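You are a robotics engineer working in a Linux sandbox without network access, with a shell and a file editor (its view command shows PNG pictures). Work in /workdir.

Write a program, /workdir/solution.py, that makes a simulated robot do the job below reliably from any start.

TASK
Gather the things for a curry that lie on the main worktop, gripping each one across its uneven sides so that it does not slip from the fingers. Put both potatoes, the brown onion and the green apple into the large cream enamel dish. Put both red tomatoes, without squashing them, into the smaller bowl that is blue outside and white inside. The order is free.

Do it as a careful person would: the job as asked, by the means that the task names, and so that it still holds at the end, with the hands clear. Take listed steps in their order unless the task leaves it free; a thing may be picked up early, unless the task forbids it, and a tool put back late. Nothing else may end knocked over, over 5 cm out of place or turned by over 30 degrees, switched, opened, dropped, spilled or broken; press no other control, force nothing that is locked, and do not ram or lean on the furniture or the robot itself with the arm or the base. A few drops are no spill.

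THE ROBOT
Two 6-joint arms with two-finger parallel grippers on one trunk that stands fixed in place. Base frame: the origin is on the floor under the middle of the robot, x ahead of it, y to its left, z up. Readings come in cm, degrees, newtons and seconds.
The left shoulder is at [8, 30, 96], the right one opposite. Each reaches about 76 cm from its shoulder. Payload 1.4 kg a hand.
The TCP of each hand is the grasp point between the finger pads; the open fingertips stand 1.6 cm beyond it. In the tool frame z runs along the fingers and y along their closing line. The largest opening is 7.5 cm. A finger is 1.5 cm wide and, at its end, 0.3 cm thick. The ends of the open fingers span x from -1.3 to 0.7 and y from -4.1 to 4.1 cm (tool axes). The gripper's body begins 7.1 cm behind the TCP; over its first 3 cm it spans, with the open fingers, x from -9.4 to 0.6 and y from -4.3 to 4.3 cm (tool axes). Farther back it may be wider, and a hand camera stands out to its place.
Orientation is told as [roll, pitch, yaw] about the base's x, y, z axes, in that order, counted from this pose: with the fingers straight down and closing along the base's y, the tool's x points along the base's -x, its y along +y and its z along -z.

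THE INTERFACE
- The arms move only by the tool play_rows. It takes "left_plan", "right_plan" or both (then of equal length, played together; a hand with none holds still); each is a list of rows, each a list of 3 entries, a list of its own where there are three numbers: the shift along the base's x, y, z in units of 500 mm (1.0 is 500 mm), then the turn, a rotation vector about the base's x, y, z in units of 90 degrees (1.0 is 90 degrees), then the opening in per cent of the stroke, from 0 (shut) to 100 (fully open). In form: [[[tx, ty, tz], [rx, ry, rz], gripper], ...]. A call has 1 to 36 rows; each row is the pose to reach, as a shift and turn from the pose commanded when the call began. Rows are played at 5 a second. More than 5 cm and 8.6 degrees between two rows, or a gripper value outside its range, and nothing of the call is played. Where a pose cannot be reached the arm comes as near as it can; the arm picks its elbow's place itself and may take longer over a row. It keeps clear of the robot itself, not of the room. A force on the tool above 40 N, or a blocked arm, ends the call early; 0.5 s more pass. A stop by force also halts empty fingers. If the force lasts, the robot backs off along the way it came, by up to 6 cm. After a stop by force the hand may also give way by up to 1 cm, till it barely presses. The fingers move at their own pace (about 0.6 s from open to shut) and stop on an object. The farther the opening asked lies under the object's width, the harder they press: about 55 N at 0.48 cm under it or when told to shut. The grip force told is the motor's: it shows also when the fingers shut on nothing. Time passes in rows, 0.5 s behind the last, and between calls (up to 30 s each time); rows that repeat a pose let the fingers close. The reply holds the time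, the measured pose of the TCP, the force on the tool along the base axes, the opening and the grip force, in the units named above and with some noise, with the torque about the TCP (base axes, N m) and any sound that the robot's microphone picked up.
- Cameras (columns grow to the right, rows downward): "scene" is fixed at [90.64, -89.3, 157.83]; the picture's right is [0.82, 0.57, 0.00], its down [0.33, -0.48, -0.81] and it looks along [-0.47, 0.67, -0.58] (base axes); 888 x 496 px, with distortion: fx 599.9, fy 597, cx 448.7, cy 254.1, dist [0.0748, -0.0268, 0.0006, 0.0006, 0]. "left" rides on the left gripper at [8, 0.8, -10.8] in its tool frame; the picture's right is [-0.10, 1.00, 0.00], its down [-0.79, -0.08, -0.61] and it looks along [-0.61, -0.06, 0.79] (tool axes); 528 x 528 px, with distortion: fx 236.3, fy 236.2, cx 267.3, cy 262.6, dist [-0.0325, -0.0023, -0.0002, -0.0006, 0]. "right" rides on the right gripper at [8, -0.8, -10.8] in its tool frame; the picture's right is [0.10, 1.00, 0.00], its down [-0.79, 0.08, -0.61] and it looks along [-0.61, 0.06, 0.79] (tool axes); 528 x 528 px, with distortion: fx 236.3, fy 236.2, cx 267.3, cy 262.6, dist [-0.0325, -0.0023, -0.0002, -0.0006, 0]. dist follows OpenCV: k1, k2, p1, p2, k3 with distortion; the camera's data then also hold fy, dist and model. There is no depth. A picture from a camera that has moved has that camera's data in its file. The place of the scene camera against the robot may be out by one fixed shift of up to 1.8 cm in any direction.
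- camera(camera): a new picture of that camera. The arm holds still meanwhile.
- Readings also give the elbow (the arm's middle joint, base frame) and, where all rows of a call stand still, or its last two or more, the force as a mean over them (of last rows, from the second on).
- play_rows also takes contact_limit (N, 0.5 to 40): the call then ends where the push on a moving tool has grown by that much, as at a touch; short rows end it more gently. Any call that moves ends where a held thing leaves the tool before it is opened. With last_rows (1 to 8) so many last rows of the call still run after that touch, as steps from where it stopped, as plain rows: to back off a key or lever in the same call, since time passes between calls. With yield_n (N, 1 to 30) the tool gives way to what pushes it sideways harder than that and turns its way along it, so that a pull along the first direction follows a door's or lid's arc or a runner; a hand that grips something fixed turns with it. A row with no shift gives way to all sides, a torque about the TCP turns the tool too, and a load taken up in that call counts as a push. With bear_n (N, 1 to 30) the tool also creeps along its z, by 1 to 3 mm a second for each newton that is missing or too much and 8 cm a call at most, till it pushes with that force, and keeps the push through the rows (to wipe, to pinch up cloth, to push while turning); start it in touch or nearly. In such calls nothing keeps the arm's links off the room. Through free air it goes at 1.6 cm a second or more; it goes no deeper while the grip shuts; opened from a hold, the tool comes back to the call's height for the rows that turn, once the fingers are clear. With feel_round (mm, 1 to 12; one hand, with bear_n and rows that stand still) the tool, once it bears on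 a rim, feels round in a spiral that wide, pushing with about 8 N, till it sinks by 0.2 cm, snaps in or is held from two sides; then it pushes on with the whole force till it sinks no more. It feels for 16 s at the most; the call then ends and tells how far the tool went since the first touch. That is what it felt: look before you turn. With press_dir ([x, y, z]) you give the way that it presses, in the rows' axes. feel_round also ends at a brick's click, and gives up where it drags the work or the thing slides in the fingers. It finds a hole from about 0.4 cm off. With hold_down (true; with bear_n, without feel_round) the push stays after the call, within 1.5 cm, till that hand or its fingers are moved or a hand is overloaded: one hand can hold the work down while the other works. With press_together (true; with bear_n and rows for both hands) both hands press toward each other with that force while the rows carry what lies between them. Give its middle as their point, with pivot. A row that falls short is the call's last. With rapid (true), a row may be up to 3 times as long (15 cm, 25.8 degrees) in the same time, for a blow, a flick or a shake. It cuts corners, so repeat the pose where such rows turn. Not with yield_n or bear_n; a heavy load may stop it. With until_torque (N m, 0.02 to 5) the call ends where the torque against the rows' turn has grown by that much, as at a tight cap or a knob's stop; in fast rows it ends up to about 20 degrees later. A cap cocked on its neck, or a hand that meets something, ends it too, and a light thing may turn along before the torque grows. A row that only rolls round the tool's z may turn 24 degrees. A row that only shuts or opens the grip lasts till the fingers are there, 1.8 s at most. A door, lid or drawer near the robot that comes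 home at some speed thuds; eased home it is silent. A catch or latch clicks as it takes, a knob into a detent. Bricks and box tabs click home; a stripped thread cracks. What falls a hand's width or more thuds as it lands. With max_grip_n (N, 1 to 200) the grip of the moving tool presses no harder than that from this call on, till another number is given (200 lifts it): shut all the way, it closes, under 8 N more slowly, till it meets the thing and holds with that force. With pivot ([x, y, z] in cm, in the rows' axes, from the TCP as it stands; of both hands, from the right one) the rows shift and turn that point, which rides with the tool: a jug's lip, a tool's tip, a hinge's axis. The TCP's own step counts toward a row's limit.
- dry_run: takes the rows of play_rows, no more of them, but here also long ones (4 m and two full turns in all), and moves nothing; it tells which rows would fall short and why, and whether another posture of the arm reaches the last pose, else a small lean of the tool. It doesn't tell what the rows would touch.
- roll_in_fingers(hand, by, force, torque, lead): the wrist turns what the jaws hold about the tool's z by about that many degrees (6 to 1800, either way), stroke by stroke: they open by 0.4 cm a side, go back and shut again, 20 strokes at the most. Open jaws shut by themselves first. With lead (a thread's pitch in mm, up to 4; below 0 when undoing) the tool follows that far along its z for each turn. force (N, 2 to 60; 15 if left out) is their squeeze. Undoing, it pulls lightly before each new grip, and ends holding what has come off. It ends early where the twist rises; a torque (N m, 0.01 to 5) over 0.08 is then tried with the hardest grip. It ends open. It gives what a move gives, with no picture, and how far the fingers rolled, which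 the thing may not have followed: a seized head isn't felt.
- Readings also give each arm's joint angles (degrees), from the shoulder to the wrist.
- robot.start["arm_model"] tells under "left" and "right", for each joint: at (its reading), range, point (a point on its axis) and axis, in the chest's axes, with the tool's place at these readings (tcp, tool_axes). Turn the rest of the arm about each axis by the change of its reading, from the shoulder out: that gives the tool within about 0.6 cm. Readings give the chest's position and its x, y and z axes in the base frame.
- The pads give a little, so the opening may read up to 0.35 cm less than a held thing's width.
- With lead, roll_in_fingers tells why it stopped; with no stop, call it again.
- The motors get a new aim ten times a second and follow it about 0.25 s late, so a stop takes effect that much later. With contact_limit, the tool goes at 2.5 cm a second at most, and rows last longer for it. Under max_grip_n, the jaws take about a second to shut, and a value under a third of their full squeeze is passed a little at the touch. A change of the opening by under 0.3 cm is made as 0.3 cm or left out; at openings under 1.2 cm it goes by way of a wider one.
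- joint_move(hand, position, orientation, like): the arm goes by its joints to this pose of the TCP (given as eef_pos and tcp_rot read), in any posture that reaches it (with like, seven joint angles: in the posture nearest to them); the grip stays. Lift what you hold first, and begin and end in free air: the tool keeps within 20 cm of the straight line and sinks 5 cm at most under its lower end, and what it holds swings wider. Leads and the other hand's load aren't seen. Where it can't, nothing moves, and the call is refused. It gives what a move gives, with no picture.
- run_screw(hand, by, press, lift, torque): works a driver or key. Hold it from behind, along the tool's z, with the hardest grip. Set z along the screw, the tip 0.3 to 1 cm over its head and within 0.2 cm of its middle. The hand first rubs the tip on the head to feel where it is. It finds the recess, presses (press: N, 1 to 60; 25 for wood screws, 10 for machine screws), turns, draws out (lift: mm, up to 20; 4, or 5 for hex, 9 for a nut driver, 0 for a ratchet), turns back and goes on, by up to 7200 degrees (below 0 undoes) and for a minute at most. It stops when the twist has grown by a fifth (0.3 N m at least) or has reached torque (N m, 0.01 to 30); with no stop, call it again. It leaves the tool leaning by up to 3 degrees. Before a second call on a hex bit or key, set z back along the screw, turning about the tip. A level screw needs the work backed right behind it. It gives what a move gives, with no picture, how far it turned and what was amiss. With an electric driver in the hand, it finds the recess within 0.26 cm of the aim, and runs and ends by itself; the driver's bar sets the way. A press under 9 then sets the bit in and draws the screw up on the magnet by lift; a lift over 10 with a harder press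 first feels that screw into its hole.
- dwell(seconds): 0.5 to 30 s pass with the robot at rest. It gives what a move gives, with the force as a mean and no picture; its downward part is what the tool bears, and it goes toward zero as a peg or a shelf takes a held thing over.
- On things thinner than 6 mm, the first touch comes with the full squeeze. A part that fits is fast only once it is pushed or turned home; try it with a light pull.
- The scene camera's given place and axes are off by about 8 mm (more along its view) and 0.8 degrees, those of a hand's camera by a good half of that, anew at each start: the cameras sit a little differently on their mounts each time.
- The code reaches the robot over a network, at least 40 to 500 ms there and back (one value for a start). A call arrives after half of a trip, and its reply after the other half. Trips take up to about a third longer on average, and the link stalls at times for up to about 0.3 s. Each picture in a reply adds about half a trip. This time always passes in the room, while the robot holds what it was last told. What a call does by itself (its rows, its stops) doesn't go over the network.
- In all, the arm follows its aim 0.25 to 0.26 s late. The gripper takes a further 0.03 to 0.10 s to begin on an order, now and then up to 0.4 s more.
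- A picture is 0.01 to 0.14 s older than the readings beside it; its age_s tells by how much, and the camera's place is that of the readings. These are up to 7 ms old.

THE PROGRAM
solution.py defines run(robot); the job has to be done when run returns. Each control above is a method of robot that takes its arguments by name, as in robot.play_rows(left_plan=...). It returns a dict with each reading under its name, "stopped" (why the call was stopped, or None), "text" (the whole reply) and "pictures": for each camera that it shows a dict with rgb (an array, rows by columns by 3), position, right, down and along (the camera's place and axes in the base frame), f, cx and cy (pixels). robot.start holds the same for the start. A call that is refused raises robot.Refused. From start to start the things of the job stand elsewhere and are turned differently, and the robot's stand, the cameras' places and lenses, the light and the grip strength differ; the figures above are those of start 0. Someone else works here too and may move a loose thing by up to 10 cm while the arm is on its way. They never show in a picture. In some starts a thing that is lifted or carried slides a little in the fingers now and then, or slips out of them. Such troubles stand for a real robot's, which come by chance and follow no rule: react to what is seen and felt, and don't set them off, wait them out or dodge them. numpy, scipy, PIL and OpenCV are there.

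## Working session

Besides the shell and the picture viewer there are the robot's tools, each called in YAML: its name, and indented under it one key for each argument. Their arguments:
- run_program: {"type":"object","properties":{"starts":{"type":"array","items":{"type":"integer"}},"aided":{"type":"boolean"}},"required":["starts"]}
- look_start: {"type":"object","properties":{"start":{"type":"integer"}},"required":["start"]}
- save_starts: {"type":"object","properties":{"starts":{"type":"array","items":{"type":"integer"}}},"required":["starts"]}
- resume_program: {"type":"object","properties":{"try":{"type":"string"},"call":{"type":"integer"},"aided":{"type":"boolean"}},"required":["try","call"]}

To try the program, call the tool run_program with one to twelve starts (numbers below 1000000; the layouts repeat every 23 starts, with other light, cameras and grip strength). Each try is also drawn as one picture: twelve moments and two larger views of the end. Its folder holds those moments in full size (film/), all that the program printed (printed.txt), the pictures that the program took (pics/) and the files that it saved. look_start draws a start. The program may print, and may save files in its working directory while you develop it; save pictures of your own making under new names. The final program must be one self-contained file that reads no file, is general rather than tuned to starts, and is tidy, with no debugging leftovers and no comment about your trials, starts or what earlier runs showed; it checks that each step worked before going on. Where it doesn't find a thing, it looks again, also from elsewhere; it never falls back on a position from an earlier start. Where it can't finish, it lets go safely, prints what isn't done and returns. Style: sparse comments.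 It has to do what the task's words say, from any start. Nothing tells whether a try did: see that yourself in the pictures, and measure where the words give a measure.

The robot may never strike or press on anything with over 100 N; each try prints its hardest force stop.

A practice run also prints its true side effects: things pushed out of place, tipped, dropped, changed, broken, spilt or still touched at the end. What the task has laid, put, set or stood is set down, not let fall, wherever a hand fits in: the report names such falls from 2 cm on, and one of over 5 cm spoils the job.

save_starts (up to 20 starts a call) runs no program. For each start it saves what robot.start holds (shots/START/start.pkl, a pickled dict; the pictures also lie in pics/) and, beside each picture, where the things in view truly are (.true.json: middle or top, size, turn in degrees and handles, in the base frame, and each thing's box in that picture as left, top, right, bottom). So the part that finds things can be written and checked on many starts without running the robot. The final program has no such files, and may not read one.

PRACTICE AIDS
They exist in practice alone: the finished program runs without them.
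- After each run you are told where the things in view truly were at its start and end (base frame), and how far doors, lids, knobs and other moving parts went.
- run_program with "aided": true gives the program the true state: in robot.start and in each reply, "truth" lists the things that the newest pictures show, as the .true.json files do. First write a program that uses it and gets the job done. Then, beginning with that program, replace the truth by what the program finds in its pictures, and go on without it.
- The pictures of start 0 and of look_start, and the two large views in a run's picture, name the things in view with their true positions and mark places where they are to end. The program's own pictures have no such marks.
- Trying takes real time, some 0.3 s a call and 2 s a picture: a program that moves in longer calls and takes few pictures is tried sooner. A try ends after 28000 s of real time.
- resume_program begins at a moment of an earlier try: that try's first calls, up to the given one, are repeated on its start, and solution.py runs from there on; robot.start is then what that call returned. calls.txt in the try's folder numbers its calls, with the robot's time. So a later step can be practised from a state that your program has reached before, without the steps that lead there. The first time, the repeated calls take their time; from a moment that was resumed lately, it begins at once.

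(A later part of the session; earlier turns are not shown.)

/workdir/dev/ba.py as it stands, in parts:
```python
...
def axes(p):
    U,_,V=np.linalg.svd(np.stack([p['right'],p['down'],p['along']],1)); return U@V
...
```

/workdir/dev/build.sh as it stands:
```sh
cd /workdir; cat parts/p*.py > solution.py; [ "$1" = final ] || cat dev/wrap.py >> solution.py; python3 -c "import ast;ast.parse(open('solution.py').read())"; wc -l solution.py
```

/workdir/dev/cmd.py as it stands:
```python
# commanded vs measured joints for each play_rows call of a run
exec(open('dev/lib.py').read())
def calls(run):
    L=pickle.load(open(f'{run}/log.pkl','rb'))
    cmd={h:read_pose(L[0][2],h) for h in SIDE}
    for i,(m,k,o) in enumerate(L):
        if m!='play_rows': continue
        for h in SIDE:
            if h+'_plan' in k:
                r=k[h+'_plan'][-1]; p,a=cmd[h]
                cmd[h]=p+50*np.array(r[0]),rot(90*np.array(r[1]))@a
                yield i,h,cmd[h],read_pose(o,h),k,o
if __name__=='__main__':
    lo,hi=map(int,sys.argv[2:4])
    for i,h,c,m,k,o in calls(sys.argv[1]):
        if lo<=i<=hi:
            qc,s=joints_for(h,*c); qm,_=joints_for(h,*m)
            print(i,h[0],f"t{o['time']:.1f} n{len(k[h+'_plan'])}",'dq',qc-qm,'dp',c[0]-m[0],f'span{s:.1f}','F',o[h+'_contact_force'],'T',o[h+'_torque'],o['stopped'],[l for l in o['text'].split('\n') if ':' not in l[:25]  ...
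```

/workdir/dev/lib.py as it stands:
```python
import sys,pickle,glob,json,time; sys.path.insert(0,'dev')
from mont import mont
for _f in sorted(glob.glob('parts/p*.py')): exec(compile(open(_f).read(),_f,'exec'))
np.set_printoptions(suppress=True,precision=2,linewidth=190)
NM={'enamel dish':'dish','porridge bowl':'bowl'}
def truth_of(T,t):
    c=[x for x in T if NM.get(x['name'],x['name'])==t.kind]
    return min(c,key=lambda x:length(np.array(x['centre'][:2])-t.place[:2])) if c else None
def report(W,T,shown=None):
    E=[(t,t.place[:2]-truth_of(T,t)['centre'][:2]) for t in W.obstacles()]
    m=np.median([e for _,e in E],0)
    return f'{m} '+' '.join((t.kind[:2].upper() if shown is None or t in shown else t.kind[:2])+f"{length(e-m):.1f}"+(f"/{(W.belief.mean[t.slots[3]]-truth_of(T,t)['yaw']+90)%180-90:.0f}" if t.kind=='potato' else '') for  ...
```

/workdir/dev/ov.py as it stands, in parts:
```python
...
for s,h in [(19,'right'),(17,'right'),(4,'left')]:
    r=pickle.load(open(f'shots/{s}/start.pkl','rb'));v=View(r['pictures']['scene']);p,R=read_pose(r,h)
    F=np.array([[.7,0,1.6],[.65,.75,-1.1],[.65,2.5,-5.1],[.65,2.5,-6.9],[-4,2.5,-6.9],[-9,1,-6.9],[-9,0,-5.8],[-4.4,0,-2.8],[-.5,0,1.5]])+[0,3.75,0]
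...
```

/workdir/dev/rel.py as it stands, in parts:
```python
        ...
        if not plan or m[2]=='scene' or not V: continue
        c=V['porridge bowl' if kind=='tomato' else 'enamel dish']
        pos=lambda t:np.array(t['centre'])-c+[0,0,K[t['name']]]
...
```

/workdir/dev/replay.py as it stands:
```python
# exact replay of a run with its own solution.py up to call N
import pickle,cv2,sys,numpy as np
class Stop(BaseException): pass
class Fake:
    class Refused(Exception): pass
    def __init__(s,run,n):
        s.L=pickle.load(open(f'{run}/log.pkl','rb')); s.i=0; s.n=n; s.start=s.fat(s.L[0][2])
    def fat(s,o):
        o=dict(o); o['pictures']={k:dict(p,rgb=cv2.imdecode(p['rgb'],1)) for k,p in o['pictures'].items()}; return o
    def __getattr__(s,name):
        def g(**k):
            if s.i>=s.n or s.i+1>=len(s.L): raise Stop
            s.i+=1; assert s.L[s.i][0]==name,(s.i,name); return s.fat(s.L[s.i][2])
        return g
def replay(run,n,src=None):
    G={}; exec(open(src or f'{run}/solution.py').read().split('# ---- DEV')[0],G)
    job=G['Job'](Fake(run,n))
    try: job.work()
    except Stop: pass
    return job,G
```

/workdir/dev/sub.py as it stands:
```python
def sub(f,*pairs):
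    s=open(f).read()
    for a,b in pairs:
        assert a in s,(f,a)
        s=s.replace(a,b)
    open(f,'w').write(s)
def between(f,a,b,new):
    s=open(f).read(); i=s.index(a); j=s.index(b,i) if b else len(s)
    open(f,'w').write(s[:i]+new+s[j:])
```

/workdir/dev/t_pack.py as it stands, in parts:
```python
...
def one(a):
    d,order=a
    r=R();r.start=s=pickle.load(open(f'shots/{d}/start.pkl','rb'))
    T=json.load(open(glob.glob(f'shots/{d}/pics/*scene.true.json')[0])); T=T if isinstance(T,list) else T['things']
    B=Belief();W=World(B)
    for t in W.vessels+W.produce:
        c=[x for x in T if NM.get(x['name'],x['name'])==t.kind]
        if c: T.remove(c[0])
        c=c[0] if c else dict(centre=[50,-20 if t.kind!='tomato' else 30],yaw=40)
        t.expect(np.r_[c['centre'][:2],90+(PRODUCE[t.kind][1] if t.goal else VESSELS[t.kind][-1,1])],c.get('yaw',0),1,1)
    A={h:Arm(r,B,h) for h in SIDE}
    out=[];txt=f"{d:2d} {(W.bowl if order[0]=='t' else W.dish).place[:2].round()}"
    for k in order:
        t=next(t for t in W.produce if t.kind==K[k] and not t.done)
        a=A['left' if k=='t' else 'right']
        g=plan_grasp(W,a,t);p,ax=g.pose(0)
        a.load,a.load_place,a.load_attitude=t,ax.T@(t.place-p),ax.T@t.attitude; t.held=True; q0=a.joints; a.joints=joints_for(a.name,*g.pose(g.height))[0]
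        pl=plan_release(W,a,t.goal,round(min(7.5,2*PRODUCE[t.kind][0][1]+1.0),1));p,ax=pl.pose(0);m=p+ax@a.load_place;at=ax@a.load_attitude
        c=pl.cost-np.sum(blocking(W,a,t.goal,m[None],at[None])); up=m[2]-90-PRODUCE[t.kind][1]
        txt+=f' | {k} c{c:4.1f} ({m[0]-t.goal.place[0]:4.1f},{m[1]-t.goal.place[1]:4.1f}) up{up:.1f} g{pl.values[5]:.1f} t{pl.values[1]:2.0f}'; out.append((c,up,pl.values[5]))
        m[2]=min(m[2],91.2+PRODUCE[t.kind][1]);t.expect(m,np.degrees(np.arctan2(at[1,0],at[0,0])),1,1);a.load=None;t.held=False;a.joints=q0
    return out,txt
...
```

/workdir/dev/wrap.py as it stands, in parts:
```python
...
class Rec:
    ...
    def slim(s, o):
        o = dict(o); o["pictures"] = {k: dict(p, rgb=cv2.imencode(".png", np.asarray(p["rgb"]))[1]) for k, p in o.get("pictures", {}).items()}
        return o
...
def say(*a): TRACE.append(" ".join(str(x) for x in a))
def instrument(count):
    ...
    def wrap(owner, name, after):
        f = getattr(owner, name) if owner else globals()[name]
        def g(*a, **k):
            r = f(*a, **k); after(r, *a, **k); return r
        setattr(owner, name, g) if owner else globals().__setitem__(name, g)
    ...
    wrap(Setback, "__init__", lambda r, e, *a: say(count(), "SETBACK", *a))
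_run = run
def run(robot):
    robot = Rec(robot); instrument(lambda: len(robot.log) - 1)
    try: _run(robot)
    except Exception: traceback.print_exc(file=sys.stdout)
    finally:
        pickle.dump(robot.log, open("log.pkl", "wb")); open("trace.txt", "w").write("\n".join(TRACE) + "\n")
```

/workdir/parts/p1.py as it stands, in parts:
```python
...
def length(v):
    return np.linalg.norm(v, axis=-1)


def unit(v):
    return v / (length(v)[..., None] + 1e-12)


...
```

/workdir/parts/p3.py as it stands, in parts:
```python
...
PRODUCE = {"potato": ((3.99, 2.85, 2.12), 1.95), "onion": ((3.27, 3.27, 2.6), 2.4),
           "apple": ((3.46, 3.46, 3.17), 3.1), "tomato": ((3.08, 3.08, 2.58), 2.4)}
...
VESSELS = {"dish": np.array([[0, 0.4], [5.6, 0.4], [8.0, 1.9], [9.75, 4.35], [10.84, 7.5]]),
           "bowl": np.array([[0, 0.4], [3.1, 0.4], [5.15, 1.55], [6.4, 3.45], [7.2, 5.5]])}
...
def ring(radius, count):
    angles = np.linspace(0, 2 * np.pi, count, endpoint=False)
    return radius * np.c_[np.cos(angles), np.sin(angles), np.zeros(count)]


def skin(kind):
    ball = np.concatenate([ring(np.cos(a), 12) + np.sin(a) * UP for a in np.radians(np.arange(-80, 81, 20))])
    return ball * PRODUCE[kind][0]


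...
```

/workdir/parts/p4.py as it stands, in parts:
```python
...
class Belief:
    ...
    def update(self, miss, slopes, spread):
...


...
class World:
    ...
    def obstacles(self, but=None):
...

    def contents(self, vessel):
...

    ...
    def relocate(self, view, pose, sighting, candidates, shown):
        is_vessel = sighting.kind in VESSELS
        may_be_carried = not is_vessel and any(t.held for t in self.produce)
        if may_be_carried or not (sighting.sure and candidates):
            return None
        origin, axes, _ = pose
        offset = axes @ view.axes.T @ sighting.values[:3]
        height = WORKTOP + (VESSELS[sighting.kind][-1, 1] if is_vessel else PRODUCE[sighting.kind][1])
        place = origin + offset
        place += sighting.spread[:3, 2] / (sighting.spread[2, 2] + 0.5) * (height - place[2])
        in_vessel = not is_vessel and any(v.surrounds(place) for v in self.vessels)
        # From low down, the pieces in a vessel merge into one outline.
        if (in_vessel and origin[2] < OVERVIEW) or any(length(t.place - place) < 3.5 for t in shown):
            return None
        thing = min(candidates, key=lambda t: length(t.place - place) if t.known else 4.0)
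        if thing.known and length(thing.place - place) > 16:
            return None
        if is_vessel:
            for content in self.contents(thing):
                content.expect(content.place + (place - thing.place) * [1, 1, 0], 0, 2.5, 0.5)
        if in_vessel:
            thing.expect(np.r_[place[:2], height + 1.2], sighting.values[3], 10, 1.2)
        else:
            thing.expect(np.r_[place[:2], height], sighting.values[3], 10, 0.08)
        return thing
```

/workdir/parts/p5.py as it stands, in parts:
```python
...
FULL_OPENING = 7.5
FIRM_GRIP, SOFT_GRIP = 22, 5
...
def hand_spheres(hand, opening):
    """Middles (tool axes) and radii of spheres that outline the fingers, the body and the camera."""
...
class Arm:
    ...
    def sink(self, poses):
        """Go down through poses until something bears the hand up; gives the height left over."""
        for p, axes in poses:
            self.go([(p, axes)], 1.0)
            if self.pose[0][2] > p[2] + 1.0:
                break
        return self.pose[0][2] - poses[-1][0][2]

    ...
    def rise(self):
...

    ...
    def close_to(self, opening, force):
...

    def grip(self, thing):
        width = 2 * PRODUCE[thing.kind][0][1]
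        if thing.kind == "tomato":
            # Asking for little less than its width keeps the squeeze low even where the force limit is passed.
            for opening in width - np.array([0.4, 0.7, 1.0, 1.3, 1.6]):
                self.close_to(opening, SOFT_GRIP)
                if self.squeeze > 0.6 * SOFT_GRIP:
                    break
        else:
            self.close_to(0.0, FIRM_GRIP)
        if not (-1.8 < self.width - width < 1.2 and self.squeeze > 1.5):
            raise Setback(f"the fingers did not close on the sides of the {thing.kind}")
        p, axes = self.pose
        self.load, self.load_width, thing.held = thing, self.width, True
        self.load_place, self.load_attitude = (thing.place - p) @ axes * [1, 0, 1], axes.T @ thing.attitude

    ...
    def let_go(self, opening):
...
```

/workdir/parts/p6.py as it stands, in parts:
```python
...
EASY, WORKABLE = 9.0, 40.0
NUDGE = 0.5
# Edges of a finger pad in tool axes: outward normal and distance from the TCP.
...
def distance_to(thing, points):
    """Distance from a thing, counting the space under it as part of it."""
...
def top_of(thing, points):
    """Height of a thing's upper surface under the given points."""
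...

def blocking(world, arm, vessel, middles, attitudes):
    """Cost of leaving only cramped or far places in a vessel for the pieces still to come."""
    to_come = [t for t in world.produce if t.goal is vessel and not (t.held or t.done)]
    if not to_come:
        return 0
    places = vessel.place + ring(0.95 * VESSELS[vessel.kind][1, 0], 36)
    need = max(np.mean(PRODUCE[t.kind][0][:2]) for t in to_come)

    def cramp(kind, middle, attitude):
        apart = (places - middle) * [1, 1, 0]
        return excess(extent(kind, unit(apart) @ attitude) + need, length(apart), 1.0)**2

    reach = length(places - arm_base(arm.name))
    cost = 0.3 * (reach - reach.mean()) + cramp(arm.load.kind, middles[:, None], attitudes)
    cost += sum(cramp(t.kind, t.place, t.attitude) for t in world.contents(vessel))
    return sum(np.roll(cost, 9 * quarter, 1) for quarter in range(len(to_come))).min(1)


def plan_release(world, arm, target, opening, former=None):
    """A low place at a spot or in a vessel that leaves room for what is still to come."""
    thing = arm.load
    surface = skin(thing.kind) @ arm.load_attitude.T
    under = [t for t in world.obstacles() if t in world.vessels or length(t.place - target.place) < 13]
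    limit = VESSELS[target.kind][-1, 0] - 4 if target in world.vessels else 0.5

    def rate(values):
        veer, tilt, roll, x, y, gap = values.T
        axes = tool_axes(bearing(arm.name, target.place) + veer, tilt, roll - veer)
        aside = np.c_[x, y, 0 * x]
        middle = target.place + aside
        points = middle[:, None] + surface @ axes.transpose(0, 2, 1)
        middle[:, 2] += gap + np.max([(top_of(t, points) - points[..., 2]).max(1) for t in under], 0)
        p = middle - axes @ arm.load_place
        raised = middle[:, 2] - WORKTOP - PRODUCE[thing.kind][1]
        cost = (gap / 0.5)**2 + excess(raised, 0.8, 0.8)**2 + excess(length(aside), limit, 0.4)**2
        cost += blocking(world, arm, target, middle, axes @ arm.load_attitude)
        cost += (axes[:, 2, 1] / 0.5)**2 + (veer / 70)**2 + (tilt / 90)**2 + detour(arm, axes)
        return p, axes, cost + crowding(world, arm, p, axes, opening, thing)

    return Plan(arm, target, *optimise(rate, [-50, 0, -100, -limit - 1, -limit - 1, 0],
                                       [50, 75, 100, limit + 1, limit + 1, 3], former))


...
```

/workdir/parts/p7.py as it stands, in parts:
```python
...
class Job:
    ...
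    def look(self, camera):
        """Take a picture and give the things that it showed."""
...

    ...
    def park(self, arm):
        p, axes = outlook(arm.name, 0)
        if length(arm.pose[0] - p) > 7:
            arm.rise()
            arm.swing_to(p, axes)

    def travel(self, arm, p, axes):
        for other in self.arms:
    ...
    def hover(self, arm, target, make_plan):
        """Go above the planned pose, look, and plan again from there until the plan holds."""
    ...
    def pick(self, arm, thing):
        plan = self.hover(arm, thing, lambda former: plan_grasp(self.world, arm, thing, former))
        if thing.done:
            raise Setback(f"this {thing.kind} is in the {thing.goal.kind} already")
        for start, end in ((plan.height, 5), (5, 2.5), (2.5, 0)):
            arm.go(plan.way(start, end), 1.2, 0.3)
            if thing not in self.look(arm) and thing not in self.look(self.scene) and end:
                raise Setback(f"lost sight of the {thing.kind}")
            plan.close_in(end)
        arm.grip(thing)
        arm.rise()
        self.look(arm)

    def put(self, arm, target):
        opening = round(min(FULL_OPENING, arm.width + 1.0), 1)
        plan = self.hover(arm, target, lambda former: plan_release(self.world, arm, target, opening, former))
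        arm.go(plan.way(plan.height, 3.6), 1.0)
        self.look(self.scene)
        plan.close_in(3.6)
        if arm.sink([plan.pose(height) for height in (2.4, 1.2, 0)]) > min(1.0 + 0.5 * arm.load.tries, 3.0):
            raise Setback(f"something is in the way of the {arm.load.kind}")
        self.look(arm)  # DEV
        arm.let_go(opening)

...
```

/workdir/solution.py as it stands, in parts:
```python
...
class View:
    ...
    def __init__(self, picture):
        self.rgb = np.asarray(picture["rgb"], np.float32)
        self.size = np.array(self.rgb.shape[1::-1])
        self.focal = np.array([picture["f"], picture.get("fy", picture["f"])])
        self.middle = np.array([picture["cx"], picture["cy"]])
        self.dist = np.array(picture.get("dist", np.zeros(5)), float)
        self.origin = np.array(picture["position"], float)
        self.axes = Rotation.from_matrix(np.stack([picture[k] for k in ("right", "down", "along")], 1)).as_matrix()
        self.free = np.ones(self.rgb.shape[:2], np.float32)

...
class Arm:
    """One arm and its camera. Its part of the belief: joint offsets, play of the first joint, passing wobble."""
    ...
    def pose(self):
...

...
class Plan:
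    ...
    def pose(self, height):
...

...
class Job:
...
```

```bash
cd /workdir && python3 dev/cmd.py runs/009_start39 230 244 | cut -c1-150; python3 - <<'E'
import sys; sys.path.insert(0,'dev')
from replay import *
np.set_printoptions(suppress=True,precision=2,linewidth=190)
job,G=replay('runs/009_start39',241); globals().update(G)
arm=job.arms[0]; p,axes=arm.pose; print(p,axes)
m,r=hand_spheres('left',5.85); pts=p+m@axes.T
for t in job.world.obstacles():
    d=distance_to(t,pts)-r; i=d.argmin()
    if d[i]<5: print(t.kind,t.place,d[i].round(2),m[i],pts[i], 'load',(distance_to(t,p+(arm.load_place+skin('tomato')@arm.load_attitude.T)@axes.T)).min().round(2))
z=pts[:,2]-r; print('table',z.min(),m[z.argmin()],pts[z.argmin()])
print(arm.sag,arm.lag,p+axes@arm.load_place)
for i in (234,236,242,247): print([(t['name'],t['centre']) for t in job.robot.L[i][2]['truth'] if t['name'] in('tomato','porridge bowl')])
E
python3 dev/rel.py runs/009_start{14,19,20,21,22,32,35}
```

```text
230 l t394.8 n10 dq [ -0.52   0.45 -23.11   8.54   0.4   -0.31] dp [ 0.26 -0.37 12.94] span51.3 F [-1.3, 0.2, -3.9] T [0.0, -0.04, -0.04] None []
232 l t398.9 n10 dq [ -0.29  -2.97 -11.25   1.29  -0.4   -1.48] dp [ 0.57 -0.48 11.29] span49.9 F [0.9, 0.9, -0.7] T [-0.04, 0.03, -0.05] None []
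235 l t403.0 n6 dq [ 0.28 -5.23 -7.79  0.42 -1.12 -0.91] dp [ 0.63 -0.1  11.21] span49.7 F [-6.3, 1.1, -1.8] T [-0.02, 0.01, 0.02] None []
237 l t405.1 n3 dq [-0.39 -4.95 -9.07  0.79 -0.95 -1.13] dp [ 0.58 -0.77 11.77] span49.8 F [-2.7, 1.2, -1.8] T [-0.08, 0.01, 0.0] None []
238 l t406.5 n3 dq [-0.32 -4.91 -9.26  1.01 -0.86 -0.91] dp [ 0.5  -0.68 11.8 ] span49.9 F [-13.8, 3.5, -5.6] T [0.03, -0.06, -0.03] None []
239 l t408.0 n4 dq [ 0.27 -5.68 -6.83  0.28 -1.24 -1.08] dp [ 0.58 -0.11 11.02] span49.5 F [1.9, -1.3, 1.2] T [-0.02, 0.05, 0.03] None []
240 l t409.6 n4 dq [ 0.28 -5.85 -6.24  0.43 -1.25 -0.99] dp [ 0.57 -0.12 10.69] span49.4 F [0.2, -0.2, 0.1] T [0.02, 0.05, 0.03] None []
241 l t411.1 n4 dq [ 0.33 -6.53 -3.83 -0.63 -1.09 -1.13] dp [0.47 0.02 9.94] span49.2 F [-9.8, 1.4, -0.6] T [-0.07, -0.09, -0.02] None []
243 l t414.0 n3 dq [ 0.39 -6.46 -3.71 -0.91 -0.95 -1.11] dp [0.54 0.11 9.86] span49.2 F [3.2, -1.4, 1.3] T [0.0, 0.01, -0.01] None []
244 l t416.1 n7 dq [ -0.13  -1.03 -17.49   5.71  -1.21  -1.18] dp [-0.02 -0.41 12.26] span51.0 F [-0.6, 0.0, -2.2] T [-0.05, -0.06, -0.01] None []
Setback: the left arm stopped short (stopped in row 4 (left hand): the held thing left the tool; the commanded pose is now the measured one).
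[67.45 18.17 95.86] [[-0.64  0.07  0.77]
 [ 0.09  1.   -0.01]
 [-0.76  0.06 -0.64]]
bowl [69.48 17.01 95.45] 1.45 [ 0.65  4.09 -2.08] [65.71 22.32 96.93] load 1.86
tomato [72.48 16.09 93.81] 1.12 [-0.5  -3.17  1.5 ] [68.71 14.94 95.1 ] load -0.13
table 94.15957914292493 [ 0.65 -3.17  1.6 ] [68.05 15.04 94.16]
[-0.29  0.02 -1.28  1.44 -0.01  0.01] [0.33 1.   0.17 0.22 0.16 0.15] [67.72 18.13 96.16]
[('tomato', [72.4, 16.2, 93.6]), ('porridge bowl', [69.5, 17.0, 92.9]), ('tomato', [67.6, 18.1, 102.1])]
[('tomato', [72.4, 16.2, 93.6]), ('porridge bowl', [69.5, 17.0, 92.9]), ('tomato', [67.6, 18.3, 98.5])]
[('tomato', [72.4, 16.3, 93.6]), ('porridge bowl', [69.5, 17.0, 92.9]), ('tomato', [67.8, 18.0, 96.5])]
[('tomato', [72.5, 16.2, 93.6]), ('porridge bowl', [69.5, 17.0, 92.9]), ('tomato', [66.8, 18.1, 94.2])]
runs/009_start14
  po g37 c3.3 tilt37 slope32 plan [ 2.2  3.4 94. ] lag [ 0.1 -0.1  0.4] err [-0.3  0.2  0.3] end [ 2.1  4.1 93.2] fall 1.5
  po g0 c1.2 tilt46 slope-13 plan [ 2.7 -2.5 93.8] lag [-0.1 -0.1  0.2] err [-0.2 -0.1  0.1] end [ 2.8 -3.  93.2] fall 0.8
  on g28 c0.7 tilt32 slope10 plan [-3.4  2.  93.5] lag [-0.1 -0.2 -0.1] err [0.1 0.1 0.1] end [-3.2  2.2 93.1] fall 0.5
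  ap g39 c4.1 tilt36 slope-18 plan [-3.1 -4.7 95.3] lag [-0.  -0.  -0.2] err [ 0.2 -0.1  0.2] end [-3.2 -4.4 94.7] fall 0.6
  to g20 c4.0 tilt43 slope5 plan [ 1.7 -0.7 93.8] lag [-0.2  0.  -0.2] err [ 0.1 -0.1  0.3] end [ 1.9 -0.9 93.2] fall 0.7
  to g20 c5.4 tilt36 slope3 plan [-2.5  1.9 94.9] lag [-0.3  0.1 -0. ] err [-0.  -0.  -0.1] end [-2.8  2.1 94.6] fall 0.2
runs/009_start19
  po g6 c1.6 tilt49 slope-15 plan [ 2.1 -3.  93.7] lag [0.3 0.2 0.5] err [ 0.1 -0.7 -0.2] end [ 3.1 -3.1 93.1] fall 1.0
  po g3 c2.7 tilt53 slope19 plan [ 1.2  2.5 93.8] lag [-0.   0.1  0.7] err [ 0.  -0.1 -0. ] end [ 2.1  3.1 93.7] fall 0.8
  on g23 c2.4 tilt46 slope18 plan [-3.9  2.3 94.1] lag [ 0.  -0.1  0.1] err [-0.1 -0.5 -0. ] end [-3.8  1.5 93.4] fall 0.8
  ap g45 c5.5 tilt52 slope-23 plan [-2.  -4.8 95.5] lag [-0.1  0.   0.8] err [ 0.2 -0.1  0.1] end [-3.2 -4.2 94.6] fall 1.8
  to g16 c2.0 tilt50 slope-3 plan [ 1.9 -0.7 93.6] lag [ 0.4 -0.3 -0. ] err [ 0.2 -0.1  0.4] end [ 2.8 -1.2 93.6] fall 0.3
  to g25 c5.1 tilt40 slope7 plan [-1.8  1.9 94.8] lag [-0.   0.1  0.6] err [0.4 0.  0.2] end [-2.   2.  94.2] fall 1.4
runs/009_start20
  po g30 c1.1 tilt41 slope15 plan [-1.4  4.  93. ] lag [ 0.  -0.1  0.2] err [ 0.4 -0.   0.2] end [ 0.   3.8 93. ] fall 0.5
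  po g4 c2.0 tilt49 slope-21 plan [ 3.9 -2.  93.8] lag [ 0.1 -0.1  0.3] err [-0.1 -0.   0.2] end [ 5.1 -1.  93.4] fall 0.9
  on g34 c0.9 tilt37 slope-15 plan [-0.7 -4.2 93.8] lag [-0.1 -0.1  0.1] err [-0.  -0.2  0.2] end [-0.8 -4.5 93.3] fall 0.8
  ap g32 c5.0 tilt39 slope11 plan [-4.8  1.2 95.5] lag [ 0.  -0.2  1.2] err [ 0.1 -0.   0.2] end [-5.1  0.3 94.9] fall 2.0
  to g8 c4.0 tilt51 slope3 plan [ 1.5 -1.1 93.8] lag [-0.  -0.   0.2] err [-0.   0.1  0. ] end [ 2.  -1.6 93.4] fall 0.6
  to g21 c4.9 tilt39 slope6 plan [-2.1  1.6 94.8] lag [0.1 0.3 0.6] err [0.4 0.1 0.2] end [-2.6  1.6 94.2] fall 1.4
runs/009_start21
  po g52 c9.5 tilt52 slope-19 plan [ 1.2 -3.5 93.8] lag [ 0.1 -0.   0.2] err [ 0.1 -0.4 -0.2] end [ 1.4 -3.7 93. ] fall 0.8
  po g30 c8.0 tilt54 slope-26 plan [ 1.   1.1 94.5] lag [-0.1  0.1  0.2] err [-0.2 -0.3  0.1] end [ 1.7  1.5 93.2] fall 1.5
  on g31 c3.5 tilt50 slope26 plan [-2.2  5.  94.6] lag [-0.1  0.3 -0. ] err [ 0.2 -0.2  0.1] end [-1.2  4.9 93.4] fall 1.3
  ap g38 c7.1 tilt54 slope-9 plan [-3.1 -1.6 95.8] lag [-0.   0.2  0.8] err [ 0.2 -0.   0.1] end [-4.1 -1.  94.4] fall 2.2
  to g25 c6.2 tilt57 slope-14 plan [-0.1 -3.7 94.6] lag [0.3 0.4 0.6] err [0.3 0.2 0.5] end [ 1.4 -2.1 93.4] fall 2.3
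  to g48 c7.6 tilt52 slope1 plan [-2.5  1.2 95.3] lag [ 0.  -0.1  0.8] err [-0.  -0.   0.4] end [-2.5  2.1 94.3] fall 2.2
runs/009_start22
  po g32 c4.9 tilt53 slope-16 plan [ 1.2 -3.6 93.6] lag [-0.2  0.   0.1] err [-0.1 -0.5 -0.3] end [ 0.7 -3.8 92.9] fall 0.5
  po g2 c7.7 tilt57 slope31 plan [ 2.2  4.1 94.3] lag [0.  0.1 0.3] err [-0. -0.  0.] end [ 3.7  2.9 93.2] fall 1.4
  on g34 c2.2 tilt49 slope19 plan [-2.   3.2 94.1] lag [-0.  -0.2  0.5] err [-0.3 -0.3  0.1] end [-2.7  3.5 93.6] fall 1.1
  ap g38 c10.0 tilt57 slope-23 plan [-4.4 -3.5 96. ] lag [0.1 0.2 0.8] err [ 0.2 -0.1  0.2] end [-4.9 -1.4 94.7] fall 2.2
  to g17 c6.4 tilt58 slope-23 plan [-0.3 -3.6 94.5] lag [0.4 0.5 0.9] err [0.2 0.2 0.2] end [ 1.3 -2.5 93.5] fall 2.1
  to g21 c8.4 tilt48 slope-1 plan [-2.7  0.9 95.3] lag [0.1 0.  0.2] err [-0.2  0.1  0.3] end [-1.   2.7 94. ] fall 1.8
runs/009_start32
  po g46 c4.7 tilt46 slope-0 plan [-1.3 -0.6 93. ] lag [-0.1  0.1  0.3] err [-0.  -0.1 -0.4] end [-1.5 -0.6 92.7] fall 0.2
  po g51 c12.0 tilt53 slope-5 plan [ 2.  -3.5 94.8] lag [ 0.3 -0.3  0.2] err [ 0.7  0.1 -0. ] end [ 3.1 -3.4 93.2] fall 1.8
  on g35 c15.5 tilt41 slope11 plan [-5.6  1.7 95.9] lag [ 0.  -0.2  0.6] err [-0.2  0.1  0.1] end [-5.6  2.5 94.8] fall 1.8
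  ap g57 c4.7 tilt57 slope9 plan [ 0.6  4.1 95.2] lag [0.3 0.3 1.1] err [0.2 0.1 0.1] end [ 2.3  5.  95. ] fall 1.4
  to g26 c2.9 tilt44 slope-1 plan [ 2.  -0.3 93.7] lag [ 0.  -0.1  0.1] err [ 0.3 -0.1  0.1] end [ 2.1 -0.2 93.3] fall 0.6
  to g0 c4.8 tilt35 slope0 plan [-2.8  0.8 94.7] lag [ 0.  -0.1  0.7] err [-0.   0.3  0.1] end [-3.2  0.9 94.5] fall 1.1
runs/009_start35
  po g51 c5.7 tilt48 slope-6 plan [-1.1 -1.2 93.2] lag [-0.3  0.1 -0.4] err [0.1 0.1 0.3] end [-1.4 -1.3 92.7] fall 0.5
  po g25 c10.4 tilt46 slope24 plan [-2.5  4.5 94.2] lag [0.1 0.  0. ] err [-0.1 -0.  -0. ] end [-1.3  4.6 93.2] fall 0.9
  on g31 c13.6 tilt44 slope5 plan [-4.7  0.4 95.7] lag [ 0.1 -0.   0.6] err [-0.2 -0.2  0.1] end [-6.2 -0.4 94.6] fall 1.8
  ap g45 c11.8 tilt58 slope-9 plan [ 1.8 -4.3 96.5] lag [-0.1 -0.   0.4] err [ 0.1 -0.1  0.3] end [ 3.6 -4.6 95.2] fall 1.9
  to g27 c7.6 tilt61 slope7 plan [ 2.4  0.4 94.2] lag [ 0. -0. -0.] err [ 0.2 -0.2  0.3] end [ 2.8 -0.4 93.5] fall 1.0
  to g37 c8.7 tilt53 slope0 plan [-2.3  0.5 95.2] lag [ 0.2 -0.   1. ] err [ 0.  -0.1  0.2] end [-3.   0.9 94.3] fall 2.1
```

```bash
cd /workdir && python3 - <<'E'
exec(open('dev/sub.py').read())
sub('parts/p6.py',
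('NUDGE = 0.5','NUDGE = 0.25'),
('''    places = vessel.place + ring(0.95 * VESSELS[vessel.kind][1, 0], 36)
''','''    flat = VESSELS[vessel.kind][1, 0]
    places = vessel.place + ring(0.95 * flat, 36)
    settled = vessel.place + unit(asides) * np.minimum(length(asides), 0.85 * flat)[:, None]
'''),
('vessel, middles, attitudes','vessel, asides, attitudes'),('middles[:, None], attitudes','settled[:, None], attitudes'),
('blocking(world, arm, target, middle,','blocking(world, arm, target, aside,'),
('length(apart), 1.0)**2','length(apart), 0.8)**2'),('0.3 * (reach','0.5 * (reach'))
sub('parts/p7.py',
('''        opening = round(min(FULL_OPENING, arm.width + 1.0), 1)
        plan = self.hover(arm, target, lambda former: plan_release(self.world, arm, target, opening, former))
''','''        arm.rise()
        self.look(arm)
        plan = self.hover(arm, target, lambda former: plan_release(self.world, arm, target, former))
'''),
('''        arm.grip(thing)
        arm.rise()
        self.look(arm)
''','''        arm.grip(thing)
'''),
('arm.let_go(opening)','arm.let_go(min(FULL_OPENING, arm.width + 1.0))'),
('(2.4, 1.2, 0)]) > min(1.0 + 0.5 * arm.load.tries, 3.0)','(2.4, 1.2, 0, -0.8)]) > min(2.0 + 0.5 * arm.load.tries, 4.0)'))
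sub('parts/p6.py',('target, opening, former=None','target, former=None'),('axes, opening, thing)','axes, round(arm.load_width + 0.3, 1), thing)'))
sub('parts/p5.py',
('''                if self.squeeze > 0.6 * SOFT_GRIP:
                    break
''','''                if self.squeeze > 0.6 * SOFT_GRIP:
                    self.close_to(opening - 0.8, SOFT_GRIP)
                    break
'''),('p[2] + 1.0:','p[2] + 1.2:'))
sub('dev/t_pack.py',
("pl=plan_release(W,a,t.goal,round(min(7.5,2*PRODUCE[t.kind][0][1]+1.0),1))","a.load_width={'p':5.7,'o':6.7,'a':7.05,'t':5.85}[k];pl=plan_release(W,a,t.goal)"),
("m[None],at[None]","((m-t.goal.place)*[1,1,0])[None],at[None]"),
("up=m[2]-90-PRODUCE[t.kind][1]","G=globals();n0=NUDGE;G['NUDGE']=0;pts=m+skin(t.kind)@at.T;up=m[2]+max(0,max((top_of(o,pts)-pts[:,2]).max() for o in W.obstacles()))-90-PRODUCE[t.kind][1];G['NUDGE']=n0"),
("m[2]=min(m[2],91.2","d_=(m-t.goal.place)*[1,1,0]; m-=unit(d_)*max(0,length(d_)-0.85*VESSELS[t.goal.kind][1,0]);m[2]=min(m[2],91.2"))
E
time python3 dev/t_pack.py v ppoa tt
```

```text
 0 [ 66. -26.] | p c 2.2 ( 1.9, 3.8) up1.7 g0.1 t45 | p c 2.1 ( 3.4,-2.5) up2.2 g0.1 t51 | o c 1.6 (-2.5,-3.5) up2.2 g0.0 t41 | a c 4.6 (-3.8, 3.3) up2.6 g0.0 t44
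 1 [ 66. -21.] | p c 2.0 ( 1.6,-3.7) up1.7 g0.0 t44 | p c 4.3 ( 3.7, 3.4) up1.9 g0.1 t41 | o c 1.6 (-2.4, 3.2) up1.9 g0.1 t40 | a c 6.8 (-3.8,-2.9) up3.0 g0.0 t39
 2 [ 66. -21.] | p c 2.2 ( 1.5, 3.5) up1.7 g0.0 t46 | p c 3.4 ( 3.7,-2.9) up1.5 g0.5 t53 | o c 1.7 (-2.2,-3.9) up2.3 g0.0 t38 | a c 4.6 (-4.2, 2.4) up2.5 g0.0 t46
 3 [ 66. -16.] | p c 2.8 ( 2.9,-3.0) up1.7 g0.0 t49 | p c 3.5 ( 2.3, 4.1) up1.4 g0.5 t53 | o c 1.9 (-3.6, 2.9) up2.2 g0.1 t38 | a c 4.4 (-3.0,-4.0) up2.3 g0.4 t42
 4 [ 66. -21.] | p c 2.1 ( 1.5, 3.6) up1.7 g0.0 t46 | p c 2.6 ( 3.4,-2.6) up1.7 g0.2 t51 | o c 2.0 (-4.1, 2.0) up2.3 g0.0 t38 | a c 3.9 (-2.4,-5.0) up2.5 g0.3 t38
 5 [ 66. -21.] | p c 1.9 ( 2.7,-3.5) up1.6 g0.1 t45 | p c 4.6 ( 3.0, 3.6) up1.9 g0.0 t39 | o c 1.5 (-2.8, 2.8) up1.8 g0.2 t39 | a c 4.8 (-3.2,-4.2) up2.4 g0.2 t37
 6 [ 66. -21.] | p c 2.3 ( 2.1,-3.4) up1.6 g0.0 t46 | p c 4.7 ( 3.7, 2.9) up1.9 g0.2 t39 | o c 1.7 (-2.1, 3.0) up2.3 g0.0 t42 | a c 6.1 (-3.5,-3.7) up2.9 g0.1 t43
 7 [ 66. -21.] | p c 2.3 ( 2.2, 3.6) up1.4 g0.2 t52 | p c 3.0 ( 3.5,-3.0) up1.7 g0.3 t56 | o c 1.0 (-3.1, 1.4) up2.0 g0.1 t39 | a c 6.0 (-1.9,-5.4) up2.8 g0.1 t42
 8 [ 66. -21.] | p c 1.6 ( 1.9, 3.7) up1.3 g0.1 t48 | p c 3.0 ( 3.6,-2.7) up1.4 g0.4 t50 | o c 1.2 (-2.6,-3.3) up1.9 g0.0 t36 | a c 5.1 (-3.9, 3.5) up2.8 g0.0 t41
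 9 [ 66. -11.] | p c 2.1 ( 2.8,-3.5) up1.2 g0.4 t50 | p c 5.8 ( 2.9, 3.6) up2.1 g0.3 t45 | o c 2.1 (-3.1, 2.5) up2.1 g0.2 t44 | a c 4.5 (-3.3,-4.1) up2.7 g0.0 t47
11 [ 61. -26.] | p c 1.6 ( 1.6, 3.5) up1.5 g0.0 t37 | p c 1.7 ( 3.5,-3.4) up3.4 g0.0 t26 | o c 1.1 (-2.2,-4.3) up2.3 g0.1 t24 | a c 1.0 (-4.4, 2.5) up2.0 g0.3 t22
12 [ 71. -26.] | p c 2.2 ( 1.5,-3.6) up1.5 g0.1 t54 | p c 8.0 ( 3.2, 3.6) up2.2 g0.6 t50 | o c 3.6 (-2.7, 3.6) up2.4 g0.0 t48 | a c10.1 (-3.9,-2.9) up3.2 g0.2 t47
13 [ 66. -26.] | p c 1.1 ( 1.3,-3.8) up1.1 g0.1 t48 | p c 5.6 ( 3.7, 3.4) up1.6 g0.1 t43 | o c 2.2 (-2.3, 3.8) up2.2 g0.0 t37 | a c 4.7 (-4.6,-2.4) up2.7 g0.0 t33
14 [ 66. -21.] | p c 2.5 ( 2.1,-3.4) up1.7 g0.0 t46 | p c 4.5 ( 4.0, 2.9) up1.9 g0.1 t40 | o c 1.4 (-2.1, 3.2) up2.1 g0.0 t40 | a c 4.8 (-4.3,-2.7) up2.4 g0.2 t33
15 [ 66. -21.] | p c 2.5 ( 1.6, 3.2) up1.7 g0.0 t48 | p c 3.5 ( 3.7,-3.1) up2.4 g0.2 t55 | o c 2.0 (-2.1,-4.3) up2.3 g0.0 t38 | a c 4.1 (-4.0, 2.1) up2.7 g0.1 t43
16 [ 71. -16.] | p c 4.4 ( 2.4,-4.3) up2.0 g0.3 t58 | p c 7.6 ( 1.0, 1.0) up3.0 g0.0 t54 | o c10.5 (-0.4, 6.6) up3.0 g0.1 t55 | a c12.1 (-3.7,-0.4) up3.8 g0.0 t54
17 [ 61. -26.] | p c 1.6 ( 3.0,-2.5) up1.6 g0.0 t41 | p c 2.4 ( 3.6, 4.4) up1.6 g0.1 t28 | o c 0.8 (-3.4,-3.2) up2.2 g0.2 t25 | a c 1.1 (-2.9, 3.8) up2.1 g0.0 t24
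18 [ 66. -26.] | p c 1.3 ( 2.2,-3.7) up1.2 g0.2 t44 | p c 4.2 ( 3.5, 3.1) up1.9 g0.0 t37 | o c 1.4 (-2.4, 3.4) up2.1 g0.0 t38 | a c 7.0 (-5.0,-3.4) up2.2 g0.3 t35
19 [ 66. -16.] | p c 2.2 ( 2.0,-3.5) up1.7 g0.0 t47 | p c 3.4 ( 2.3, 3.8) up1.8 g0.0 t51 | o c 2.2 (-3.5, 3.3) up2.2 g0.1 t41 | a c 7.0 (-3.7,-4.7) up2.8 g0.1 t36
20 [ 66. -16.] | p c 2.2 ( 0.2, 3.7) up1.7 g0.0 t46 | p c 5.8 ( 3.4,-2.3) up2.4 g0.0 t48 | o c 3.2 (-1.8,-4.5) up2.3 g0.0 t50 | a c 7.4 (-5.1, 2.2) up3.2 g0.0 t45
21 [ 71. -21.] | p c 1.7 ( 1.4,-3.5) up1.3 g0.1 t54 | p c 9.3 ( 4.2, 2.2) up2.2 g0.6 t55 | o c 3.9 (-1.7, 3.5) up2.5 g0.0 t51 | a c11.6 (-3.9,-4.2) up3.6 g0.1 t47
22 [ 71. -21.] | p c 3.7 ( 0.8,-3.1) up2.0 g0.0 t54 | p c15.4 ( 4.2, 2.3) up3.5 g0.1 t58 | o c 3.3 (-1.1, 3.8) up2.6 g0.3 t55 | a c11.3 (-4.2,-4.1) up3.6 g0.0 t59
ppoa cost mean [2.22 4.93 2.35 6.04] max [ 4.45 15.4  10.5  12.06] up [1.57 2.06 2.24 2.75] [1.99 3.5  2.98 3.78] gap [0.42 0.6  0.31 0.35]
 0 [64.  7.] | t c 1.9 ( 2.3,-1.0) up1.3 g0.4 t54 | t c 5.9 (-2.9, 1.1) up3.2 g0.0 t42
 1 [63. 11.] | t c 2.1 ( 2.0,-1.4) up1.3 g0.4 t47 | t c 4.3 (-3.1, 0.6) up3.2 g0.1 t36
 2 [63. 13.] | t c 2.0 ( 2.4,-0.2) up1.3 g0.4 t45 | t c 5.0 (-2.5, 2.2) up3.0 g0.0 t35
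 3 [64. 17.] | t c 1.7 ( 2.4,-0.7) up1.2 g0.3 t48 | t c 4.2 (-2.8, 1.4) up2.9 g0.0 t35
 4 [64. 12.] | t c 2.2 ( 2.0,-1.6) up1.3 g0.3 t52 | t c 5.6 (-2.9, 0.5) up3.2 g0.0 t39
 5 [64. 12.] | t c 1.8 ( 2.2,-1.4) up1.3 g0.3 t54 | t c 5.8 (-2.9, 0.5) up3.3 g0.0 t42
 6 [63. 19.] | t c 2.2 ( 2.6,-0.1) up1.3 g0.5 t43 | t c 3.9 (-2.8, 0.2) up2.8 g0.0 t32
 7 [63. 14.] | t c 1.9 ( 2.3,-1.2) up1.2 g0.4 t46 | t c 4.0 (-2.9, 0.8) up3.0 g0.0 t35
 8 [64. 12.] | t c 2.0 ( 2.3,-0.6) up1.3 g0.4 t52 | t c 4.9 (-2.9, 1.4) up3.1 g0.1 t38
 9 [64. 22.] | t c 2.1 ( 2.3,-1.2) up1.3 g0.3 t46 | t c 4.3 (-3.2, 0.5) up2.7 g0.0 t36
11 [60.  7.] | t c 1.9 ( 2.3,-1.0) up1.3 g0.4 t43 | t c 4.1 (-2.7, 1.9) up2.6 g0.1 t31
12 [70.  7.] | t c10.9 ( 2.9,-0.0) up2.1 g1.0 t64 | t c 9.0 (-2.5, 1.8) up3.3 g0.2 t53
13 [62. 13.] | t c 1.7 ( 2.5,-1.0) up1.2 g0.3 t45 | t c 3.6 (-2.4, 1.8) up3.1 g0.1 t34
14 [63. 13.] | t c 1.7 ( 2.3,-1.1) up1.2 g0.4 t46 | t c 4.2 (-3.2, 0.5) up2.6 g0.2 t34
15 [64. 12.] | t c 1.9 ( 2.4,-0.8) up1.3 g0.4 t49 | t c 4.2 (-2.9, 0.9) up2.8 g0.0 t38
16 [70. 17.] | t c 4.1 ( 2.5, 0.3) up1.6 g0.7 t58 | t c 7.1 (-2.9, 1.2) up3.2 g0.1 t45
17 [60.  7.] | t c 1.6 ( 2.5,-0.9) up1.2 g0.3 t42 | t c 4.2 (-2.4, 1.7) up2.9 g0.3 t33
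18 [64.  7.] | t c 2.0 ( 2.2,-1.2) up1.3 g0.4 t55 | t c 6.5 (-1.5, 2.6) up3.4 g0.0 t44
19 [64. 17.] | t c 2.0 ( 2.1,-1.0) up1.2 g0.3 t55 | t c 4.6 (-2.9, 1.3) up2.9 g0.0 t36
20 [64. 17.] | t c 1.8 ( 2.3,-0.8) up1.3 g0.3 t54 | t c 5.0 (-2.8, 1.2) up3.0 g0.0 t37
21 [70. 12.] | t c 9.6 ( 2.3,-1.3) up2.0 g1.1 t60 | t c 7.6 (-2.8, 1.1) up3.3 g0.1 t49
22 [70. 12.] | t c 5.6 ( 1.8,-0.8) up1.7 g0.7 t59 | t c 8.7 (-2.8, 1.6) up3.5 g0.0 t52
tt cost mean [2.93 5.3 ] max [10.87  9.05] up [1.38 3.05] [2.09 3.52] gap [1.11 0.31]
real	1m39.476s
user	2m52.290s
sys	0m14.263s
```

```bash
cd /workdir && python3 - <<'E'
exec(open('dev/sub.py').read())
sub('parts/p4.py',
('''        if thing.known and length(thing.place - place) > 16:
            return None
''','''        plain = sighting.coverage > 0.75 and -unit(offset)[2] > 0.3
        if thing.known and (length(thing.place - place) > 16 or (thing.seen and not plain)):
            return None
'''))
s=open('dev/wrap.py').read()
s=s.replace('''_run = run
''','''FAULTS = {}
def faults(robot):
    # key: start's scene camera x; value: list of (kind of fault, n-th pick)
    plan = FAULTS.get(round(robot.start["pictures"]["scene"]["position"][0], 1), []); n = [0]
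    def due(name):
        for f in plan:
            if f[:2] == (name, n[0]): plan.remove(f); say(len(robot.log) - 1, "FAULT", f); return f
    pick0, hover0, play0 = Job.pick, Job.hover, Arm.play
    def pick(job, arm, thing):
        n[0] += 1; f = due("moved")
        if f: job.belief.mean[thing.slots] += f[2]
        return pick0(job, arm, thing)
    def hover(job, arm, target, mp):
        f = arm.load and due("vessel")
        if f:
            for t in job.world.contents(target) + [target]: job.belief.mean[t.slots] += f[2]
        return hover0(job, arm, target, mp)
    def play(arm, aims, **o):
        f = arm.load and len(aims) > 6 and (due("lift") or (arm.pose[0][2] > 99 and due("carry")))
        if f:
            k = max(1, int(len(aims) * f[2])); play0(arm, aims[:k]); was = arm.opening
            arm.opening = 7.5; play0(arm, [arm.aim] * 4); arm.opening = was; play0(arm, [arm.aim] * 5)
            arm.aim = arm.aim + [0, 1.5, 0, 1.5, 0, 0]; arm.adrift = True
            return "injected"
        return play0(arm, aims, **o)
    Job.pick, Job.hover, Arm.play = pick, hover, play
_run = run
''').replace("instrument(lambda: len(robot.log) - 1)","faults(robot); instrument(lambda: len(robot.log) - 1)")
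open('dev/wrap.py','w').write(s)
E
cat > dev/fault.py <<'E'
import sys,pickle
F=eval(sys.argv[1]); D={round(pickle.load(open(f'shots/{s}/start.pkl','rb'))['pictures']['scene']['position'][0],1):v for s,v in F.items()}
assert len(D)==len(F)
s=open('solution.py').read(); open('solution.py','w').write(s.replace('FAULTS = {}',f'FAULTS = {D}')); print(D)
E
sh dev/build.sh; python3 dev/fault.py "{23:[('moved',1,[7,-6,0,50]),('lift',3,0.6),('vessel',4,[-3,8,0,0]),('moved',6,[0,9,0,0]),('lift',6,0.7)], 24:[('carry',1,0.3),('lift',3,0.9),('carry',6,0.35),('carry',8,0.4)], 26:[('carry',2,0.95),('carry',4,0.6),('carry',5,0.7),('vessel',7,[2,8,0,0])], 44:[], 45:[]}" 2>&1 | tail -1;  python3 dev/fault.py "{23:[('moved',1,[7,-6,0,50]),('lift',3,0.6),('vessel',4,[-3,8,0,0]),('moved',6,[0,9,0,0]),('lift',6,0.7)], 24:[('carry',1,0.3),('lift',3,0.9),('carry',6,0.35),('carry',8,0.4)], 26:[('carry',2,0.95),('carry',4,0.6),('carry',5,0.7),('vessel',7,[2,8,0,0])]}"
```

```text
1421 solution.py
FileNotFoundError: [Errno 2] No such file or directory: 'shots/44/start.pkl'
{np.float64(36.8): [('moved', 1, [7, -6, 0, 50]), ('lift', 3, 0.6), ('vessel', 4, [-3, 8, 0, 0]), ('moved', 6, [0, 9, 0, 0]), ('lift', 6, 0.7)], np.float64(11.3): [('carry', 1, 0.3), ('lift', 3, 0.9), ('carry', 6, 0.35), ('carry', 8, 0.4)], np.float64(0.8): [('carry', 2, 0.95), ('carry', 4, 0.6), ('carry', 5, 0.7), ('vessel', 7, [2, 8, 0, 0])]}
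```

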